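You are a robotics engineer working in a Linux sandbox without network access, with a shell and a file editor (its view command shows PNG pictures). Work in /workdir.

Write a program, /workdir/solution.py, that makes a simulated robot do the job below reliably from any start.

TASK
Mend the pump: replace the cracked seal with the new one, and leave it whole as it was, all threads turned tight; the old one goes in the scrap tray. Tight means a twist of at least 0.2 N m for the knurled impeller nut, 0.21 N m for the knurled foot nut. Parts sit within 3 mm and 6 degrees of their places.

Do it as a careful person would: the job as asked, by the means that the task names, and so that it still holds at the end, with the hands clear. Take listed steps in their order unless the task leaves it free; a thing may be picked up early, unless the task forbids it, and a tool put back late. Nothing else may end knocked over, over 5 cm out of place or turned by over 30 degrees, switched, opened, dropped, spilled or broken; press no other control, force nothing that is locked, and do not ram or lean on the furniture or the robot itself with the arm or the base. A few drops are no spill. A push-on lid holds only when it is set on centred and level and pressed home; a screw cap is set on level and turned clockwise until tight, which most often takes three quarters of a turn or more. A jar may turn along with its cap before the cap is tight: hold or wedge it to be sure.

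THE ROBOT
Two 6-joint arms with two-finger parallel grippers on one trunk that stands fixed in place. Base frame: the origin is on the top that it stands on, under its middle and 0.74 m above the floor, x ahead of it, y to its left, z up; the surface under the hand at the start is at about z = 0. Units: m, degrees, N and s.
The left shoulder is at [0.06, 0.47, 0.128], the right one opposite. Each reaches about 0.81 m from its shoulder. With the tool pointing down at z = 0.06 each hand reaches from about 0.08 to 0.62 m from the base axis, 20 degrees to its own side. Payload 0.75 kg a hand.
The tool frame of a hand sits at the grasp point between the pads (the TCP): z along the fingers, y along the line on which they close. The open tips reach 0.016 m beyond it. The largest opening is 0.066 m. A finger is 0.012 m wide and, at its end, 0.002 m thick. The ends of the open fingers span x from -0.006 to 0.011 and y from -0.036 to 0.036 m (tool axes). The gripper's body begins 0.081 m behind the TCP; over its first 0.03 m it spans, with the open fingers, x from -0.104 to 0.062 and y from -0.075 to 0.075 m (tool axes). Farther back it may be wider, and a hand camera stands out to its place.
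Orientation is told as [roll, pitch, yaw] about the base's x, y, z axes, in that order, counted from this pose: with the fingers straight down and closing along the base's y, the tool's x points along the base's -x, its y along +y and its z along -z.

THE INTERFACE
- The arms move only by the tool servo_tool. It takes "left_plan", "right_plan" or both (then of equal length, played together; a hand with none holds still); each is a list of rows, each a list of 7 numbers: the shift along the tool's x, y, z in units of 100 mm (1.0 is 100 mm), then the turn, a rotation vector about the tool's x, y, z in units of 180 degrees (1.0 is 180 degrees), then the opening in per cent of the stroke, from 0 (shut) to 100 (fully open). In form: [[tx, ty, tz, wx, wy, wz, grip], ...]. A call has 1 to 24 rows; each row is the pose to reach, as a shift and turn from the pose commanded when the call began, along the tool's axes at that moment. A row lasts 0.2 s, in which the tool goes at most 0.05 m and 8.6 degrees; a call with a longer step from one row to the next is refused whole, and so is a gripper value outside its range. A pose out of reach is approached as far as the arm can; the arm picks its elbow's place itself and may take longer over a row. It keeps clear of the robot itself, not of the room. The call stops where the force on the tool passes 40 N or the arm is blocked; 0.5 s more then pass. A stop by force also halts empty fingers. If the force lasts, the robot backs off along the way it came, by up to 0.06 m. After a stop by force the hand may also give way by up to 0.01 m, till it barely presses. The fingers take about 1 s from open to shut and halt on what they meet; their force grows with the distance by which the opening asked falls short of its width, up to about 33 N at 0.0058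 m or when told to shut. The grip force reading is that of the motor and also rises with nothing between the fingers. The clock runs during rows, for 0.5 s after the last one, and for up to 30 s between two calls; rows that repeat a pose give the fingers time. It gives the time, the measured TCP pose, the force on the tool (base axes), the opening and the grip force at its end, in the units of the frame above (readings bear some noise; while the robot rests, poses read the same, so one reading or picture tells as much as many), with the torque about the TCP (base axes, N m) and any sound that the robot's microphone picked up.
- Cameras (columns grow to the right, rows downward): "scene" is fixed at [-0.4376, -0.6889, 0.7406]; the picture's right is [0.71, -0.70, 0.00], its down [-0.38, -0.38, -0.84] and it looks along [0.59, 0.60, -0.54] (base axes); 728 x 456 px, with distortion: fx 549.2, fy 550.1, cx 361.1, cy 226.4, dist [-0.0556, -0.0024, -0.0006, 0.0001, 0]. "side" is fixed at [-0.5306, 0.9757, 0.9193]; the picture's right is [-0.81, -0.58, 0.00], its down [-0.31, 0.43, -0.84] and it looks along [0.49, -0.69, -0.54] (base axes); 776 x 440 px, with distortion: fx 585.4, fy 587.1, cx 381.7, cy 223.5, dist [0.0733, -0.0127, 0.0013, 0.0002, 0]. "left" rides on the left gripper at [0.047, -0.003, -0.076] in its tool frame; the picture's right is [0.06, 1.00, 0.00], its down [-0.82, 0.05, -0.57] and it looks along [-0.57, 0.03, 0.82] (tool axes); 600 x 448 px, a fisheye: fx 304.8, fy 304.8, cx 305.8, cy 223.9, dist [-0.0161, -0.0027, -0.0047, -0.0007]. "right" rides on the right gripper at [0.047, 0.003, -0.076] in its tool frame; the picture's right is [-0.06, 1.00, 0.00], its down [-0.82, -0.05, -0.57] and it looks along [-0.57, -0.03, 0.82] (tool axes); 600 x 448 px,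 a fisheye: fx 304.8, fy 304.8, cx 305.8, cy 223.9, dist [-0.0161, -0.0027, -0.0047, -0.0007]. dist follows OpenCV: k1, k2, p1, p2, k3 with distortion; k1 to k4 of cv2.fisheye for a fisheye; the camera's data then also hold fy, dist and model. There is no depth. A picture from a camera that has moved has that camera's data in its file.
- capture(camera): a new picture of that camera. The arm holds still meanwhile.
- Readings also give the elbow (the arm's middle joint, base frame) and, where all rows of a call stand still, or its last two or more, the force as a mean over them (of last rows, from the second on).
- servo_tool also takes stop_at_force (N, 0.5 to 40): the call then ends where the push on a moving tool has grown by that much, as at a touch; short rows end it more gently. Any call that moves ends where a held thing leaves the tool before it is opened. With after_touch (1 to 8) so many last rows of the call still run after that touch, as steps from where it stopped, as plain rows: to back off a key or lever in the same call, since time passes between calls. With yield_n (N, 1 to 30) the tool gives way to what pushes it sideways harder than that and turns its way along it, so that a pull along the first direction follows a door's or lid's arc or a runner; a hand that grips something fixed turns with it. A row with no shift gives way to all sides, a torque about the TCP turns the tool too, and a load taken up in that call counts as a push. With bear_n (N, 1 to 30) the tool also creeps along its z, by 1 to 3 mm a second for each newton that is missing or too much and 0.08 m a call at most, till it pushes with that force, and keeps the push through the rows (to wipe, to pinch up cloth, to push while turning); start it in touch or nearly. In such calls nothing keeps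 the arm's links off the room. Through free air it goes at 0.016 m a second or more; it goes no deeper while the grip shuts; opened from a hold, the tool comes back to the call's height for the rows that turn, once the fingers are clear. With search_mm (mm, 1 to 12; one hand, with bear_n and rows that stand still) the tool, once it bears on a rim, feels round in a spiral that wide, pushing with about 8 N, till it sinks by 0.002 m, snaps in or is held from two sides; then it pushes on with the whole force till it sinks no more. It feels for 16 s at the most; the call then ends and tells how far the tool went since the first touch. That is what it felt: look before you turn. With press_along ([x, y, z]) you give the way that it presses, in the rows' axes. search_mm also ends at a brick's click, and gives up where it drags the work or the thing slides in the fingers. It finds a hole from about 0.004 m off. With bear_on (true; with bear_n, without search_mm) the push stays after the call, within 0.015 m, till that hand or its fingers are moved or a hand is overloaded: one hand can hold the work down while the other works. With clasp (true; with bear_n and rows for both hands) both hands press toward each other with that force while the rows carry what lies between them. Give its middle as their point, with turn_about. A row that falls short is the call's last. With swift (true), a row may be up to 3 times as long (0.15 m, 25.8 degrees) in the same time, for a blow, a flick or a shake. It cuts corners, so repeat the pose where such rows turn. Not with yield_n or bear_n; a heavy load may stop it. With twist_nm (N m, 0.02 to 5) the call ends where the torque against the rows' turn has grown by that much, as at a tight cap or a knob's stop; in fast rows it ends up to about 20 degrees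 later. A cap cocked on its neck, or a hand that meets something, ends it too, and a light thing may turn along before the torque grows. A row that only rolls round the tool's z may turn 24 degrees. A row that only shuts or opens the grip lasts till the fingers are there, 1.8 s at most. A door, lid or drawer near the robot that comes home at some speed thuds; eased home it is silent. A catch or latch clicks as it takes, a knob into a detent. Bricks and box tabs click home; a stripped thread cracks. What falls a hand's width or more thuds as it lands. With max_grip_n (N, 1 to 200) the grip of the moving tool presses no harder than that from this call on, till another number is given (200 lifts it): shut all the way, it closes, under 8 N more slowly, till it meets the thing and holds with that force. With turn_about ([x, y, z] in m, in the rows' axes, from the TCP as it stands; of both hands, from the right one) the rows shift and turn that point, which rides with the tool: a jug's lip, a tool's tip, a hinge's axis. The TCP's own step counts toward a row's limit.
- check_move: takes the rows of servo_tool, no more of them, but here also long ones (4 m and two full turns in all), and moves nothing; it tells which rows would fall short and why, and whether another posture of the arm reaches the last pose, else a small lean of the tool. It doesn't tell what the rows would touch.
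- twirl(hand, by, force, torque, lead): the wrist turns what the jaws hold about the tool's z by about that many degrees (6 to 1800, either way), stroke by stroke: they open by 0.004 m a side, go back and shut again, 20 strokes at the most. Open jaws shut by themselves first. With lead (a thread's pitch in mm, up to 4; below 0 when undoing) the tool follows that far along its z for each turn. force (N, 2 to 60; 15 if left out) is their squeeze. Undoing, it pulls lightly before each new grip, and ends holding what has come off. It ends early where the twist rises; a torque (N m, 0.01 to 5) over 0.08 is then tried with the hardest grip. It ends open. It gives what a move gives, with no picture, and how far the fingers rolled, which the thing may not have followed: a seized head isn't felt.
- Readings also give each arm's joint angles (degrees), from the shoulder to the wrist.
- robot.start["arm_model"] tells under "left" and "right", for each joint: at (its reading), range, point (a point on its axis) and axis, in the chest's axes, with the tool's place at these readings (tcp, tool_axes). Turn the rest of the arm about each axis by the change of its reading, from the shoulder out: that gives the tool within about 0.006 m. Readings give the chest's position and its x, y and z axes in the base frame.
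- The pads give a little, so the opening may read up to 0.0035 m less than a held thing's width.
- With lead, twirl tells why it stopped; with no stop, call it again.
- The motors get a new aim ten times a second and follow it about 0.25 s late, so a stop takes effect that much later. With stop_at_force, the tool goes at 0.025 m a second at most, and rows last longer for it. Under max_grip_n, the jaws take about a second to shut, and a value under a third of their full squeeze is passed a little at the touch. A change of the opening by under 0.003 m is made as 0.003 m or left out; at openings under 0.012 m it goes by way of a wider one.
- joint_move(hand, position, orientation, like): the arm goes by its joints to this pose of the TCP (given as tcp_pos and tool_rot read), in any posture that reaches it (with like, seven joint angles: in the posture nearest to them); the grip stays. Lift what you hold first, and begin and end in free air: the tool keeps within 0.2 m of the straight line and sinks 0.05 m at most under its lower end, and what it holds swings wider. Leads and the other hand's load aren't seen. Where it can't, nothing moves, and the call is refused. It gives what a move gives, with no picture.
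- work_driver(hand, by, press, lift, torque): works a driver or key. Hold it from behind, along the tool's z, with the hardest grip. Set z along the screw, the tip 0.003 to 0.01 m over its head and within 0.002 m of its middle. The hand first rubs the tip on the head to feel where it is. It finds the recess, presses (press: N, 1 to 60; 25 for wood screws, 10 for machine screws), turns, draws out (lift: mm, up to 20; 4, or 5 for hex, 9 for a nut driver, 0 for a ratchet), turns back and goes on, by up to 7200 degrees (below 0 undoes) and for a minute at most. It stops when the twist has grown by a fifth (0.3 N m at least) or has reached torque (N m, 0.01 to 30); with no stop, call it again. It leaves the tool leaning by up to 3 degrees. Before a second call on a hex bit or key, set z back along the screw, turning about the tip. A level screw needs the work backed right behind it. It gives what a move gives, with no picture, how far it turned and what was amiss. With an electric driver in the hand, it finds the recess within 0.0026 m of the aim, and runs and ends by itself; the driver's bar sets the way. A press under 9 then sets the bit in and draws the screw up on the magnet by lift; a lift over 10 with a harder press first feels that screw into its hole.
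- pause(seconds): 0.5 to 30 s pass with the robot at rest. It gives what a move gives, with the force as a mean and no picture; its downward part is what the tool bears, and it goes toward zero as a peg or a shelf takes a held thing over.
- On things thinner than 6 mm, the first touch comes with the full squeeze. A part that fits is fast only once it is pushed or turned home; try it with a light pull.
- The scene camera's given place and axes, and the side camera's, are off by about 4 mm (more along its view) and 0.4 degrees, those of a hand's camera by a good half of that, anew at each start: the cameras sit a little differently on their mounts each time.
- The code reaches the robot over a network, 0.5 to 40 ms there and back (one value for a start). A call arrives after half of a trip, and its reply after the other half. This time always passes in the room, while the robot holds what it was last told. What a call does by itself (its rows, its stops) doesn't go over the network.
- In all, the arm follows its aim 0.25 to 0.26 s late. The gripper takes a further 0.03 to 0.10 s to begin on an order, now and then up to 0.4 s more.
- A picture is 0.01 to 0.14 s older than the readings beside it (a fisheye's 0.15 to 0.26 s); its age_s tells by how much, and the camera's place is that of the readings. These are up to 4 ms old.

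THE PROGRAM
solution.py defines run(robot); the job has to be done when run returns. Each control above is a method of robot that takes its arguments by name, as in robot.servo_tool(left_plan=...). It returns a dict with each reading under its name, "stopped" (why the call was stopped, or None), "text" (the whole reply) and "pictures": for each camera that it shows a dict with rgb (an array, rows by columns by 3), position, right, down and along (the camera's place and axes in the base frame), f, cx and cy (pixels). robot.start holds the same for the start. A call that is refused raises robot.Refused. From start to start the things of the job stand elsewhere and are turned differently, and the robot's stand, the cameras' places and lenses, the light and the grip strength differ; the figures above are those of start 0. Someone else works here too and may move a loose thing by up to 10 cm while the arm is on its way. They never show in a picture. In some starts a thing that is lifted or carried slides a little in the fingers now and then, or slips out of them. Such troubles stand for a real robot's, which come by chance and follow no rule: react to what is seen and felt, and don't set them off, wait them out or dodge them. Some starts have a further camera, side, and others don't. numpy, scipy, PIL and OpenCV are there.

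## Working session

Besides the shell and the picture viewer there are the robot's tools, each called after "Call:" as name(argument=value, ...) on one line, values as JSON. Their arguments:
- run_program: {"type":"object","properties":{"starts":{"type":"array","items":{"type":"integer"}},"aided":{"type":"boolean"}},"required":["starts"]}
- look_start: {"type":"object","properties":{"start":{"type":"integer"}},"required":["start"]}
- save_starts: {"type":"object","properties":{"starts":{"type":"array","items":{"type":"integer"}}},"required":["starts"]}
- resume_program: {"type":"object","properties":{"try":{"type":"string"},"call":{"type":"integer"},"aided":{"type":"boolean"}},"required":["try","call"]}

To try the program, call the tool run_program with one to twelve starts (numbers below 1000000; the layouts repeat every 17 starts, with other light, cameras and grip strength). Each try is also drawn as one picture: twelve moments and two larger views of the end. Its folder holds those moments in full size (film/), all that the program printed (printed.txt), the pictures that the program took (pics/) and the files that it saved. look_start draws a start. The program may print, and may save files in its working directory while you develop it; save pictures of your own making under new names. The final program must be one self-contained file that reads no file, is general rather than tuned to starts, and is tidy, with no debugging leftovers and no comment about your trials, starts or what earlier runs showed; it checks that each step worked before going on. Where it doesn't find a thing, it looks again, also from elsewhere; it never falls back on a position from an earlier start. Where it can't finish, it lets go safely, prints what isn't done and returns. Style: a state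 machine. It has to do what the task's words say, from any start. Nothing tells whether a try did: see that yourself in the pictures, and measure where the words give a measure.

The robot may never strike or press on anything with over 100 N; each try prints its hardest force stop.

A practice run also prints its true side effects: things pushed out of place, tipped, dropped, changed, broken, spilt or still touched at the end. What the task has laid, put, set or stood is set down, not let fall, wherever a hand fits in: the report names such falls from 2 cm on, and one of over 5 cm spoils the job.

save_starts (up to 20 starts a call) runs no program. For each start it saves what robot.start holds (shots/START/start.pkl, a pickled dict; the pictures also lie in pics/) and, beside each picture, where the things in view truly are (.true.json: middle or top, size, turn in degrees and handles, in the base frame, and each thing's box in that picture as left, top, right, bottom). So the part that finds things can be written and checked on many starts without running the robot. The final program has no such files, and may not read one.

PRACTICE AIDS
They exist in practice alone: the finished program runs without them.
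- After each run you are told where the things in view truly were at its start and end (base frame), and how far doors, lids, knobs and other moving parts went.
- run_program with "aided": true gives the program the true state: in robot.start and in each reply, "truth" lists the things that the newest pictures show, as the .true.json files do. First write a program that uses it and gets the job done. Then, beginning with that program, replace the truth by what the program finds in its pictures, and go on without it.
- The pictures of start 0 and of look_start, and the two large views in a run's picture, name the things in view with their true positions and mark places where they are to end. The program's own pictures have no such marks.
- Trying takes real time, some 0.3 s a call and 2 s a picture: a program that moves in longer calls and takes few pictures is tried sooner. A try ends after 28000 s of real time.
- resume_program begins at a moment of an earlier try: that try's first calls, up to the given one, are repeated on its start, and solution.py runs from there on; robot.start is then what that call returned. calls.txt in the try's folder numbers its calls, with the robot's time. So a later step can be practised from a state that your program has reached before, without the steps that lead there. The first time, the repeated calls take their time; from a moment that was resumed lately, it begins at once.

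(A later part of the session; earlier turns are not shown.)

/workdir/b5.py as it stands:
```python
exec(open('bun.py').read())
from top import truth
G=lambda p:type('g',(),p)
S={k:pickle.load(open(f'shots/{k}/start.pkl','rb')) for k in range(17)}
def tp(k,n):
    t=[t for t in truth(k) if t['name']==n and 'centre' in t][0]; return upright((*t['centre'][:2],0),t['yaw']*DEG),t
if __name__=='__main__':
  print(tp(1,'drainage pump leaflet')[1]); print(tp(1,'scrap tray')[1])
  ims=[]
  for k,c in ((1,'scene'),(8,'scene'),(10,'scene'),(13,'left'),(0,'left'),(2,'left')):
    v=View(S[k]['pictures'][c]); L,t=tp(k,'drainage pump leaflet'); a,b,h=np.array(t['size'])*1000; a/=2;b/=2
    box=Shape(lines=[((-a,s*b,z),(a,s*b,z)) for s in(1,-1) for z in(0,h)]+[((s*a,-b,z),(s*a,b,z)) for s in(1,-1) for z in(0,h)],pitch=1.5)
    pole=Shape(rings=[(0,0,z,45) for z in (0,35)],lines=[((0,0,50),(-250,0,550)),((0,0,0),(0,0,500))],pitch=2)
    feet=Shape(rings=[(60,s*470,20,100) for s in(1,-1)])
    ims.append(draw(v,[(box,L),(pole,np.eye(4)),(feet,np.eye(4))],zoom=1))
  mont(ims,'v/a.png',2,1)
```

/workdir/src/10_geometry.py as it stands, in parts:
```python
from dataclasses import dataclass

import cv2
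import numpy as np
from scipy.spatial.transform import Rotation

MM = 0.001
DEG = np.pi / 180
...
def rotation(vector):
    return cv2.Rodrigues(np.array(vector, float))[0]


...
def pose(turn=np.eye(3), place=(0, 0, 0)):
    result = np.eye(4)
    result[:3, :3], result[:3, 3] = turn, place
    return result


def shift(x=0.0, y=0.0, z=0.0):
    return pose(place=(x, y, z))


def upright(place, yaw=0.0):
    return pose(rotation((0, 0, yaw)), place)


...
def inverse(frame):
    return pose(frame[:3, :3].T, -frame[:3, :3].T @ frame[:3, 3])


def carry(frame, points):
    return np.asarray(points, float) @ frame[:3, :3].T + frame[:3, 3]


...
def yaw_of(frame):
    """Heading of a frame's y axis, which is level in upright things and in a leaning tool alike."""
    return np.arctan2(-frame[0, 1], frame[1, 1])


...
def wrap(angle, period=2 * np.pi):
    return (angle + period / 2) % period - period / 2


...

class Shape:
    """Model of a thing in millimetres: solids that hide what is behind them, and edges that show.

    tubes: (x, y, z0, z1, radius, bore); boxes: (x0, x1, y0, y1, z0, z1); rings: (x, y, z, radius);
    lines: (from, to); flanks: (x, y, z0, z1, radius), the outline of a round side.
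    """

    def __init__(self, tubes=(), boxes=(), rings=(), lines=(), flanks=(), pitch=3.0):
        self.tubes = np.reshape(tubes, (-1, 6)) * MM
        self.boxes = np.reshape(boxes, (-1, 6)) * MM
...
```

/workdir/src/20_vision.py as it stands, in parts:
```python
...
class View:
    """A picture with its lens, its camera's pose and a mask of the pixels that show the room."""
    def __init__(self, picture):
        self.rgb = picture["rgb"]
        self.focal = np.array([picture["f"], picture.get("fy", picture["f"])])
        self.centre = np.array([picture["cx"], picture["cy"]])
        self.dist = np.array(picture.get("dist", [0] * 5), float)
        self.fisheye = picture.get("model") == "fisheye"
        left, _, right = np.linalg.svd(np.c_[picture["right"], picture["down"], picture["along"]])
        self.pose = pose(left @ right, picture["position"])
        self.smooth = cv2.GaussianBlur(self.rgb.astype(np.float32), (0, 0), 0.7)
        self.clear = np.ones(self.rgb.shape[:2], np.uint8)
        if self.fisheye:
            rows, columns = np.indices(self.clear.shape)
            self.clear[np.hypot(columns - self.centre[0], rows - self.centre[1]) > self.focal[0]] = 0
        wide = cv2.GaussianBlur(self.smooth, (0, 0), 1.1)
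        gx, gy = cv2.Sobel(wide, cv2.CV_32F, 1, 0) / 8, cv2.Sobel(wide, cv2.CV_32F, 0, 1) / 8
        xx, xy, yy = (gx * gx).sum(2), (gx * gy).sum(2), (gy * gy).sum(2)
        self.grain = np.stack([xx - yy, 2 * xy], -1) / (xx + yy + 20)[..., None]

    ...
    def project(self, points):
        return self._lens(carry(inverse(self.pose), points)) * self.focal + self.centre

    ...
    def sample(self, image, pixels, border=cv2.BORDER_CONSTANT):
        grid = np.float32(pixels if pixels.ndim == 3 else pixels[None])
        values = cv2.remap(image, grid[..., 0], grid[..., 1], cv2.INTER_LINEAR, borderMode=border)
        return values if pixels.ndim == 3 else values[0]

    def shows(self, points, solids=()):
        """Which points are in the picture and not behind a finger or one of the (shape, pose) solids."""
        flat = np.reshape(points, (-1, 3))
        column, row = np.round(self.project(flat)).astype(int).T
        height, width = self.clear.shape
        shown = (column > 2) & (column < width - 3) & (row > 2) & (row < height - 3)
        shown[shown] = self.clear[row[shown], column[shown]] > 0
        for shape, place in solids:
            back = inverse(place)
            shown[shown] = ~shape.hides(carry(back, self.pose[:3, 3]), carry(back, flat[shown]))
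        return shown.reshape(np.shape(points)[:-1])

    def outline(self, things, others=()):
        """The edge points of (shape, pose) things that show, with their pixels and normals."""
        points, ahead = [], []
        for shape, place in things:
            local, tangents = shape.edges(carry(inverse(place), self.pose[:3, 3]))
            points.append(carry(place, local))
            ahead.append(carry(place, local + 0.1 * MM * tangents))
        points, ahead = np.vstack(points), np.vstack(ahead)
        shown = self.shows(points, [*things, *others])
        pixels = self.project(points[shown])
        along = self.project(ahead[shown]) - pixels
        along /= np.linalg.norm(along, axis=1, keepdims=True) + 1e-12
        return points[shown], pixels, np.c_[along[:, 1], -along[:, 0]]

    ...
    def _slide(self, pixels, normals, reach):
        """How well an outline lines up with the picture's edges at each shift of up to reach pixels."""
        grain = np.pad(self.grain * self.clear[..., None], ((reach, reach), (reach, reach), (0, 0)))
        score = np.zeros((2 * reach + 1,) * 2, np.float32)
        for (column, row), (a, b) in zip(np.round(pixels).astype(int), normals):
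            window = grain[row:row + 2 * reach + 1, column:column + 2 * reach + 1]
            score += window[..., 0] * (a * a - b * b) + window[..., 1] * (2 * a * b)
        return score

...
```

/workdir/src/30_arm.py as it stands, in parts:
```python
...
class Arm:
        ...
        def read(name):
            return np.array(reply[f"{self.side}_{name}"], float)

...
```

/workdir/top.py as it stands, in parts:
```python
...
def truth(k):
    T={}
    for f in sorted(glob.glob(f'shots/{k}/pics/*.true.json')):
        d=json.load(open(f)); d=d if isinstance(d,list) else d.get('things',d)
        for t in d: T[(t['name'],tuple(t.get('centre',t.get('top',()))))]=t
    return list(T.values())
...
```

View /workdir/v/a.png

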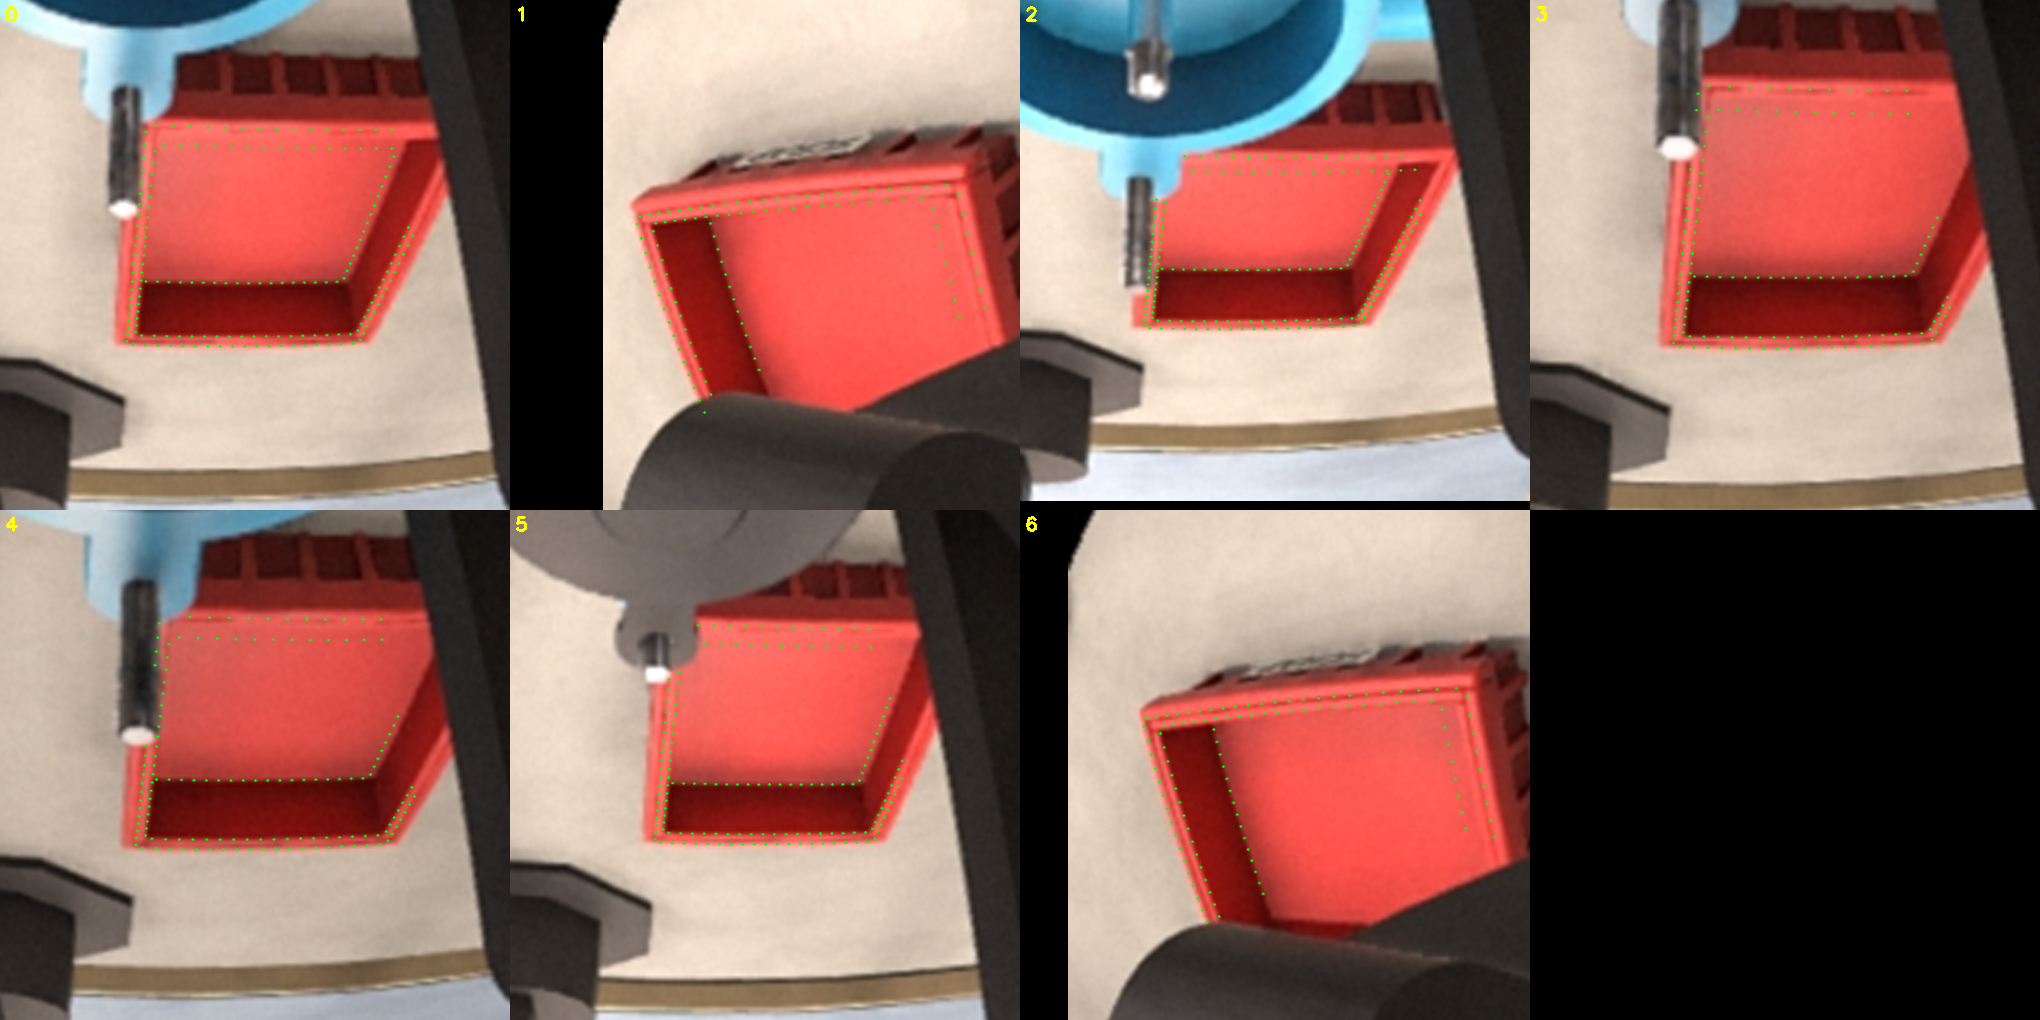

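```bash
cd /workdir && python - <<'E'
s=open('src/10_geometry.py').read()
s=s.replace('''from dataclasses import dataclass

import cv2''','''from dataclasses import dataclass
from enum import Enum, auto
from functools import cached_property
from itertools import product

import cv2''')
s=s.replace('''class Shape:
    """Model''','''# ---------------------------------------------------------------- models

class Shape:
    """Model''')
s+='''
    def distance(self, points):
        """How far each point is from the solids; below zero inside them."""
        x, y, z0, z1, radius, bore = self.tubes.T
        off, height = np.hypot(points[:, :1] - x, points[:, 1:2] - y), points[:, 2:]
        tubes = np.stack([np.maximum(off - radius, np.where(bore > 0, bore - off, -1)),
                          np.maximum(z0 - height, height - z1), np.full(off.shape, -1.0)], -1)
        boxes = np.maximum(self.boxes[:, ::2] - points[:, None], points[:, None] - self.boxes[:, 1::2])
        beyond = np.concatenate([tubes, boxes], 1)
        return (np.linalg.norm(np.maximum(beyond, 0), axis=2) + np.minimum(beyond.max(2), 0)).min(1)

    @cached_property
    def bounds(self):
        """Lowest and highest corner of the box round the solids."""
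        x, y, z0, z1, radius, _ = self.tubes.T
        corners = np.vstack([np.c_[x - radius, y - radius, z0], np.c_[x + radius, y + radius, z1],
                             self.boxes[:, ::2], self.boxes[:, 1::2]])
        return corners.min(0), corners.max(0)

    @cached_property
    def cloud(self):
        """Points on the round solids' rims and end faces, close enough that no pin passes between them."""
        points = []
        for x, y, z0, z1, radius, _ in self.tubes:
            for ring in np.arange(radius, 0, -0.014):
                angles = np.linspace(0, 2 * np.pi, int(450 * ring) + 6, endpoint=False)
                points += [(x + ring * np.cos(angle), y + ring * np.sin(angle), z)
                           for angle in angles for z in ((z0, z1) if ring == radius else (z0,))]
        return np.array(points)


def room(balls, solids, enough=0.04):
    """Free space round each (x, y, z, radius) ball among (shape, pose) solids, counted up to enough."""
    free = np.full(len(balls), enough)
    for shape, place in solids:
        local = carry(inverse(place), balls[:, :3])
        low, high = shape.bounds
        near = np.maximum(low - local, local - high).max(1) - balls[:, 3] < enough
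        if near.any():
            free[near] = np.minimum(free[near], shape.distance(local[near]) - balls[near, 3])
    return free


def as_balls(points, radius=0.0):
    return np.c_[points, np.full(len(points), radius)]
'''
open('src/10_geometry.py','w').write(s)
E
cat > src/15_parts.py <<'E'


def arc(x, y, z, radius, first, last, pieces):
    angles = np.linspace(first, last, pieces + 1) * DEG
    corners = np.c_[x + radius * np.cos(angles), y + radius * np.sin(angles), np.full(pieces + 1, z)]
    return list(zip(corners, corners[1:]))


def rectangle(x, y, z):
    corners = [(x, y, z), (-x, y, z), (-x, -y, z), (x, -y, z)]
    return list(zip(corners, corners[1:] + corners[:1]))


def ears(z, half_width, root, neck, back):
    """Outline of the two ears that go round the studs."""
    sides = [((x * half_width, y * root, z), (x * half_width, y * neck, z)) for x in (1, -1) for y in (1, -1)]
    return sides + arc(0, STUD, z, 11.2, -back, 180 + back, 7) + arc(0, -STUD, z, 11.2, 180 - back, 360 + back, 7)


STUD = 66
STUDS = (STUD, -STUD)
BODY = Shape(
    boxes=[(-70.5, 70.5, -85.5, 85.5, 0, 5.5), (50, 78, -13, 13, 95, 121), (-11, 11, -64, 64, 6, 55),
           (-11, 11, 46, 77, 112, 124), (-11, 11, -77, -46, 112, 124)],
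    tubes=[(0, 0, 91.5, 124, 52, 44), (0, 0, 91, 96, 52, 0), (0, 0, 50, 91.5, 47.5, 0), (0, 0, 5, 50, 51, 0),
           (0, 0, 96, 145, 4.8, 0), *[(0, y, 124, 158, 3.6, 0) for y in STUDS]],
    lines=rectangle(70.5, 85.5, 0) + rectangle(70.5, 85.5, 5.5),
    rings=[(0, 0, 91.5, 52), *[(x, y, 7.5, 7) for x in (57.5, -57.5) for y in (72.5, -72.5)],
           *[(0, y, 158, 3.5) for y in STUDS]],
    flanks=[(0, 0, 92, 124, 52), (0, 0, 135, 145, 4), *[(0, y, 130, 158, 3.5) for y in STUDS]])
VOLUTE = Shape(rings=[(0, 0, 123.9, 52), (0, 0, 123.9, 43.9), (0, 0, 96, 43.8)], lines=ears(123.9, 11, 53, STUD, 0),
               pitch=2.5)
LEAD = Shape(boxes=[(88, 121, -101, -60, 0, 24), (99, 109, -62, -28, 0, 14), (50, 92, -16, -3, 0, 26),
                    (86, 105, -32, -6, 0, 18)])
SEAL = Shape(tubes=[(0, 0, 0, 14, 15, 5.5)], rings=[(0, 0, 13.8, 15), (0, 0, 13.8, 5.5), (0, 0, 0, 15)], pitch=2)
IMPELLER = Shape(tubes=[(0, 0, 0, 3.3, 38.2, 5.4), (0, 0, 0, 24, 11.3, 5.4)],
                 rings=[(0, 0, 3.2, 38.2), (0, 0, 24, 11.3), (0, 0, 24, 5.4)], flanks=[(0, 0, 12, 24, 11.3)], pitch=2)
IMPELLER_NUT = Shape(tubes=[(0, 0, 0, 13, 13.1, 0), (0, 0, 0, 14, 12.1, 0)],
                     rings=[(0, 0, 14, 12.1), (0, 0, 13, 13.1), (0, 0, 0, 13.1)], pitch=2)
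PLATE = Shape(
    tubes=[(0, 0, 0, 6.1, 52, 16.8), (0, 0, 0, 20.2, 22.6, 16.8), *[(0, y, 0, 6.1, 11.2, 4.5) for y in STUDS]],
    boxes=[(-10.8, 10.8, 50, 61, 0, 6.1), (-10.8, 10.8, -61, -50, 0, 6.1)],
    rings=[(0, 0, 20.2, 22.6), (0, 0, 20.2, 16.8), *[(0, y, 6.1, 4.5) for y in STUDS]],
    lines=arc(0, 0, 6.1, 52.1, -75, 75, 16) + arc(0, 0, 6.1, 52.1, 105, 255, 16) + ears(6.1, 10.8, 53, STUD, 0))
SPACER = Shape(tubes=[(0, 0, 0, 14, 9.1, 5.2)], rings=[(0, 0, 14.1, 9.1), (0, 0, 14.1, 5.2), (0, 0, 0, 9.1)],
               flanks=[(0, 0, 0, 14, 9.1)], pitch=2)
STRAINER = Shape(
    tubes=[(0, 0, 0, 24, 46, 0), (0, 0, 24, 40.6, 14.7, 0), *[(0, y, 14, 18.3, 11.2, 4.6) for y in STUDS]],
    boxes=[(-9, 9, 44, 61, 14, 18.3), (-9, 9, -61, -44, 14, 18.3)],
    rings=[(0, 0, 24, 46), (0, 0, 40.6, 14.7), (0, 0, 0, 45.9), *[(0, y, 18.3, 4.6) for y in STUDS]],
    lines=ears(18.3, 9.1, 48, 58, 30), flanks=[(0, 0, 25, 39, 14.7)])
FOOT_NUT = Shape(tubes=[(0, 0, 14, 26, 14, 0), (0, 0, 14, 27.3, 12.7, 0), (0, 0, 0, 14, 8.8, 0)],
                 rings=[(0, 0, 27.3, 12.7), (0, 0, 26, 14.05), (0, 0, 14, 14.05), (0, 0, 0, 8.8)],
                 flanks=[(0, 0, 0, 14, 8.8)], pitch=2)
TRAY = Shape(boxes=[(-93, 93, -68, 68, 0, 8), (-93, 93, -68, -58, 0, 44), (-93, 93, 58, 68, 0, 44),
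                    (-93, -83, -68, 68, 0, 44), (83, 93, -68, 68, 0, 44)],
             lines=rectangle(83, 58.5, 44) + rectangle(82.5, 57.5, 8) + rectangle(93, 68, 42), pitch=2)
LEAFLET_FOOT = Shape(boxes=[(-212, 212, -97, 97, 0, 4)])
LEAFLET_BOARD = Shape(boxes=[(-212, 212, 0, 304, -30, 0)], lines=[(np.add(a, (0, 152, 0)), np.add(b, (0, 152, 0)))
                                                                  for a, b in rectangle(211.5, 151.5, 0)], pitch=1.5)
LEAFLET_LEAN = pose(rotation((60.3 * DEG, 0, 0)), (0, -0.095, 0.002))
LEAFLET_PRINT = (".+..................",
                 "....................",
                 ".+#+....+...........",
                 ".###..++++.+#+..+++.",
                 "..++.+++++.+++.++++.",
                 "..+.................",
                 "..#+...+...+#...++..",
                 ".+#+..+++..++...++..",
                 "....+...............",
                 "....##.......++#....",
                 "...+##+......###....",
                 "....+#.......###....")
ROBOT = [(Shape(tubes=[(0, 0, 0, 55, 48, 0), (0, 0, 0, 105, 36, 0)]), np.eye(4)),
         (Shape(tubes=[(0, 0, 0, 600, 22, 0)]), pose(rotation((0, -18 * DEG, 0)), (0.014, 0, 0.05))),
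         *[(Shape(tubes=[(0, 0, 0, 25, 112, 0), (0, 0, 0, 160, 65, 0)], boxes=[(-220, 0, -55, 55, 0, 70)]),
            shift(0.06, y)) for y in (0.47, -0.47)]]

PUMP_MARKS = [*[(0, y, 170, "orange", 3) for y in STUDS], (70, 0, 110, "cyan", 1),
              *[(x, y, 110, "cyan", 0.7) for (x, y, _), _ in arc(0, 0, 0, 48, 22, 382, 8)],
              *[(x, y, 154, "dark", 0.5) for x in (24, -24) for y in (24, -24)], (104, -80, 15, "dark", 1.5)]
TRAY_MARKS = [*[(x, y, 25, "red", 1) for x in (-80, -40, 0, 40, 80) for y in (-55, 0, 55)],
              *[(x, y, 25, "red", -0.7) for x in (-70, 0, 70) for y in (-88, 88)],
              *[(x, y, 25, "red", -0.7) for x in (-113, 113) for y in (-45, 0, 45)]]
LEAFLET_MARKS = [(*carry(LEAFLET_LEAN, ((column - 9.5) * 0.021, (11.5 - row) * 0.0252, 0)) / MM, "ink",
                  {".": -0.4, "+": 0.8, "#": 1.8}[ink])
                 for row, line in enumerate(LEAFLET_PRINT) for column, ink in enumerate(line)]
E
python - <<'E'
s=open('/workdir/src/20_vision.py').read()
s=s.replace('''        self.clear = np.ones(self.rgb.shape[:2], np.uint8)
''','''        self.clear = np.ones(self.rgb.shape[:2], np.uint8)
        self.hand, self.opening = None, 0.0
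''')
s=s.replace('''        shown[shown] = self.clear[row[shown], column[shown]] > 0
''','''        between = np.zeros(len(flat), bool)
        if self.hand is not None:
            between = np.abs(carry(inverse(self.hand), flat)[:, 1]) < self.opening / 2 + 1.2 * MM
        shown[shown] = (self.clear[row[shown], column[shown]] > 0) | between[shown]
''')
s=s.replace('''        grain = np.pad(self.grain * self.clear[..., None], ((reach, reach), (reach, reach), (0, 0)))''','''        grain = np.pad(self.grain, ((reach, reach), (reach, reach), (0, 0)))''')
s=s.replace('''    def outline(self, things, others=()):''','''    def colour_at(self, points):
        return np.median(self.sample(self.smooth, self.project(points), cv2.BORDER_REPLICATE), 0)

    def likeness(self, look):
        """How much each pixel has one of the looks by which things are first found."""
        hue, saturation, value = cv2.split(cv2.cvtColor(self.smooth / 255, cv2.COLOR_RGB2HSV))
        grey = self.smooth.mean(2) / 255
        if look == "ink":
            paper = cv2.morphologyEx(grey, cv2.MORPH_CLOSE, np.ones((61 if self.fisheye else 25,) * 2))
            ink = np.clip(1 - grey / (paper + 1e-3), 0, 0.5)
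            strength = 2 * (ink - 0.12) * (paper > np.median(grey[self.clear > 0]))
        elif look == "dark":
            strength = np.clip(2.5 - 3 * value / np.median(value[self.clear > 0]), 0, 1)
        else:
            middle, width = {"orange": (24, 12), "cyan": (197, 14), "red": (0, 12)}[look]
            strength = (np.abs(wrap(hue - middle, 360)) < width) * np.clip(4 * saturation - 1.4, 0, 1) * (value > 0.12)
        return cv2.GaussianBlur(np.float32(strength * self.clear), (0, 0), 2.0 if self.fisheye else 1.0)

    def outline(self, things, others=()):''')
s+='''

CELL = 0.005
PLAN = np.stack(np.meshgrid(np.arange(-0.2, 0.9, CELL), np.arange(-0.75, 0.75, CELL), indexing="ij"), -1)


def at_height(cells, height):
    return np.concatenate([cells, np.full((*cells.shape[:-1], 1), height)], -1)


def match(views, marks, allowed):
    """The upright pose, among the allowed cells of the plan, at which the views best show the marks; and its score.

    A mark is (x, y, z, look, weight). A score of 1 is all that one view can give.
    """
    looks = {look: [view.likeness(look) for view in views] for look in {mark[3] for mark in marks}}
    margin, maps = 50, {}
    for z, look in {mark[2:4] for mark in marks}:
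        seen = sum(view.sample(image, view.project(at_height(PLAN, z * MM))) for view, image in zip(views, looks[look]))
        maps[z, look] = np.pad(seen, margin)
    best, found = -np.inf, None
    for yaw in np.arange(0, 360, 4) * DEG:
        steps = np.round(carry(upright((0, 0, 0), yaw), [mark[:3] for mark in marks])[:, :2] * MM / CELL).astype(int)
        score = np.zeros(PLAN.shape[:2], np.float32)
        for (i, j), (_, _, z, look, weight) in zip(steps + margin, marks):
            score += weight * maps[z, look][i:i + score.shape[0], j:j + score.shape[1]]
        score[~allowed] = -np.inf
        if score.max() > best:
            best, found = score.max(), upright((*PLAN[np.unravel_index(score.argmax(), score.shape)], 0), yaw)
    return found, best / sum(max(mark[4], 0) for mark in marks)
'''
open('/workdir/src/20_vision.py','w').write(s)
E
cat > t1.py <<'E'
exec(open('b5.py').read().split("if __name__")[0])
import time
def tray(k):
    t=[t for t in truth(k) if t['name']=='scrap tray' and 'top' in t][0]; return upright((*t['top'][:2],0),t['yaw']*DEG)
X,Y=PLAN[...,0],PLAN[...,1]; ok=(X>-.05)&(X<.75)&(abs(Y)<.6)
def e(f,T,per=360): return f'({(f[0,3]-T[0,3])/MM:5.0f},{(f[1,3]-T[1,3])/MM:5.0f},{wrap((yaw_of(f)-yaw_of(T))/DEG,per):4.0f})'
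if __name__=='__main__':
 for k in range(17):
  row=f'{k:2d}'
  for cams in (('scene',),('scene','side')):
    vs=[View(S[k]['pictures'][c]) for c in cams]; t=time.time()
    f,s=match(vs,PUMP_MARKS,ok); row+=f' | P{e(f,tp(k,"suction plate")[0]@upright((0,0,0),90*DEG))} {s:.2f}'
    f,s=match(vs,TRAY_MARKS,ok); row+=f' T{e(f,tray(k),180)} {s:.2f}'
    f,s=match(vs,LEAFLET_MARKS,ok); row+=f' L{e(f,tp(k,"drainage pump leaflet")[0])} {s:.2f}'
  print(row,round(time.time()-t,1),flush=True)
E
python t1.py
```

```text
 0 | P(  -15,  -20,  -4) 0.70 T(    0,    2,  -2) 1.00 L(    6,    0,   0) 0.57 | P(    0,    5,  -8) 1.35 T(    5,    2,   2) 1.60 L(    6,    0,   0) 0.97 0.7
 1 | P(  -15,  -10,   4) 0.75 T(   10,   10,  -6) 0.93 L(   20,   24,   1) 0.62 | P(  -10,  -10,  -4) 1.39 T(   10,   10,  -6) 1.87 L(   25,   19,   1) 1.06 0.7
 2 | P(   -5,   10,  -8) 0.73 T(  -10,    5,   2) 0.97 L(   -2,   -2,   0) 0.61 | P(   -5,    5,  -4) 1.45 T(   -5,    0,   2) 1.89 L(    3,   -2,   0) 1.21 0.7
 3 | P(   -5,  -10,   0) 0.75 T(   -6,    8,   0) 1.00 L(   -7,   -8,   2) 0.63 | P(  -15,   -5, 176) 1.38 T(   -1,    8,  -0) 1.92 L(   -2,    2,   2) 1.07 0.6
 4 | P(  -15,  -10,  -4) 0.74 T(    0,   10,  -2) 0.96 L(   13,   13,   1) 0.62 | P(   -5,    0,   4) 1.38 T(   10,   15,  -2) 1.83 L(   18,   18,   1) 1.18 0.7
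 5 | P(   -5,   15,  -4) 0.75 T(    0,    5,   2) 0.94 L( -407, -701, -83) 0.32 | P(    0,    5,  -4) 1.47 T(    0,    5,   2) 1.94 L(    3,    9,   1) 0.91 0.6
 6 | P(    0,    0,   4) 0.74 T(   -9,   -5,   4) 0.90 L(    5,    4,  -1) 0.61 | P(    0,    0,   4) 1.51 T(   -4,    0,   0) 1.84 L(    5,    4,  -1) 1.23 0.7
 7 | P(  -15,  -10,   8) 0.75 T(  -15,   25,  -2) 0.83 L(  -11,   -3,  -1) 0.57 | P(   -5,    5,   0) 1.34 T(    0,    5,  -2) 1.69 L(   -1,    2,  -1) 0.92 0.7
 8 | P(    0,  -10,  -4) 0.70 T(    0,    5,   2) 1.00 L( -257, -562, -67) 0.29 | P(    5,    0,  -8) 1.28 T(    0,   -5,   2) 1.76 L(    8,   -7,  -3) 0.64 0.7
 9 | P(   -5,    5,  -4) 0.72 T(  -15,   15,  -6) 0.97 L(   -9,    7,   1) 0.49 | P(   -5,   -5,   0) 1.23 T(    0,    0,   6) 1.62 L(   -9,   -3,  -3) 0.80 0.7
10 | P(    5,    5,   4) 0.79 T(    5,  -40,   6) 0.88 L(   10,  -13,  -1) 0.60 | P(    5,    5,   4) 1.49 T(   15,   15,  -2) 1.65 L(   10,    7,  -1) 0.83 0.7
11 | P(   -5,    5,  -8) 0.75 T(   -5,  -10,   2) 0.94 L(    5,   -3,   2) 0.60 | P(    0,   -5,   4) 1.38 T(    5,    0,   2) 1.90 L(    5,    2,   2) 0.80 0.7
12 | P(    0,    5,   4) 0.76 T(    0,  -25,   2) 0.94 L(   10,  -16,  -2) 0.33 | P(    5,    0,   4) 1.48 T(    0,    0,   6) 1.74 L(   10,    4,  -2) 0.82 0.7
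13 | P(    0,  -10,   4) 0.74 T(    5,   15,  -2) 0.73 L(    3,   -2,   0) 0.59 | P(    5,    0,   0) 1.43 T(    5,    0,  -2) 1.72 L(    3,   -2,   0) 1.02 0.7
14 | P(   20,   -5,   4) 0.70 T(   20,  -15,  -2) 0.98 L(   22,  -10,   0) 0.44 | P(   10,    5,  -4) 1.35 T(   15,  -10,   2) 1.81 L(   17,    0,   0) 0.99 0.7
15 | P(    5,  -10,   4) 0.76 T(   30,   -9,  62) 0.82 L(   14,   -9,  -3) 0.43 | P(    0,   -5,   4) 1.51 T(  -15,   -4,  -2) 1.58 L(   -1,    1,   1) 0.81 0.7
16 | P(  -10,   10,  -8) 0.69 T(    0,   -5,  -2) 0.94 L(    2,   -6,   0) 0.62 | P(   -5,    5,  -4) 1.42 T(    5,    0,  -2) 1.88 L(    2,    4,   0) 0.98 0.7
```

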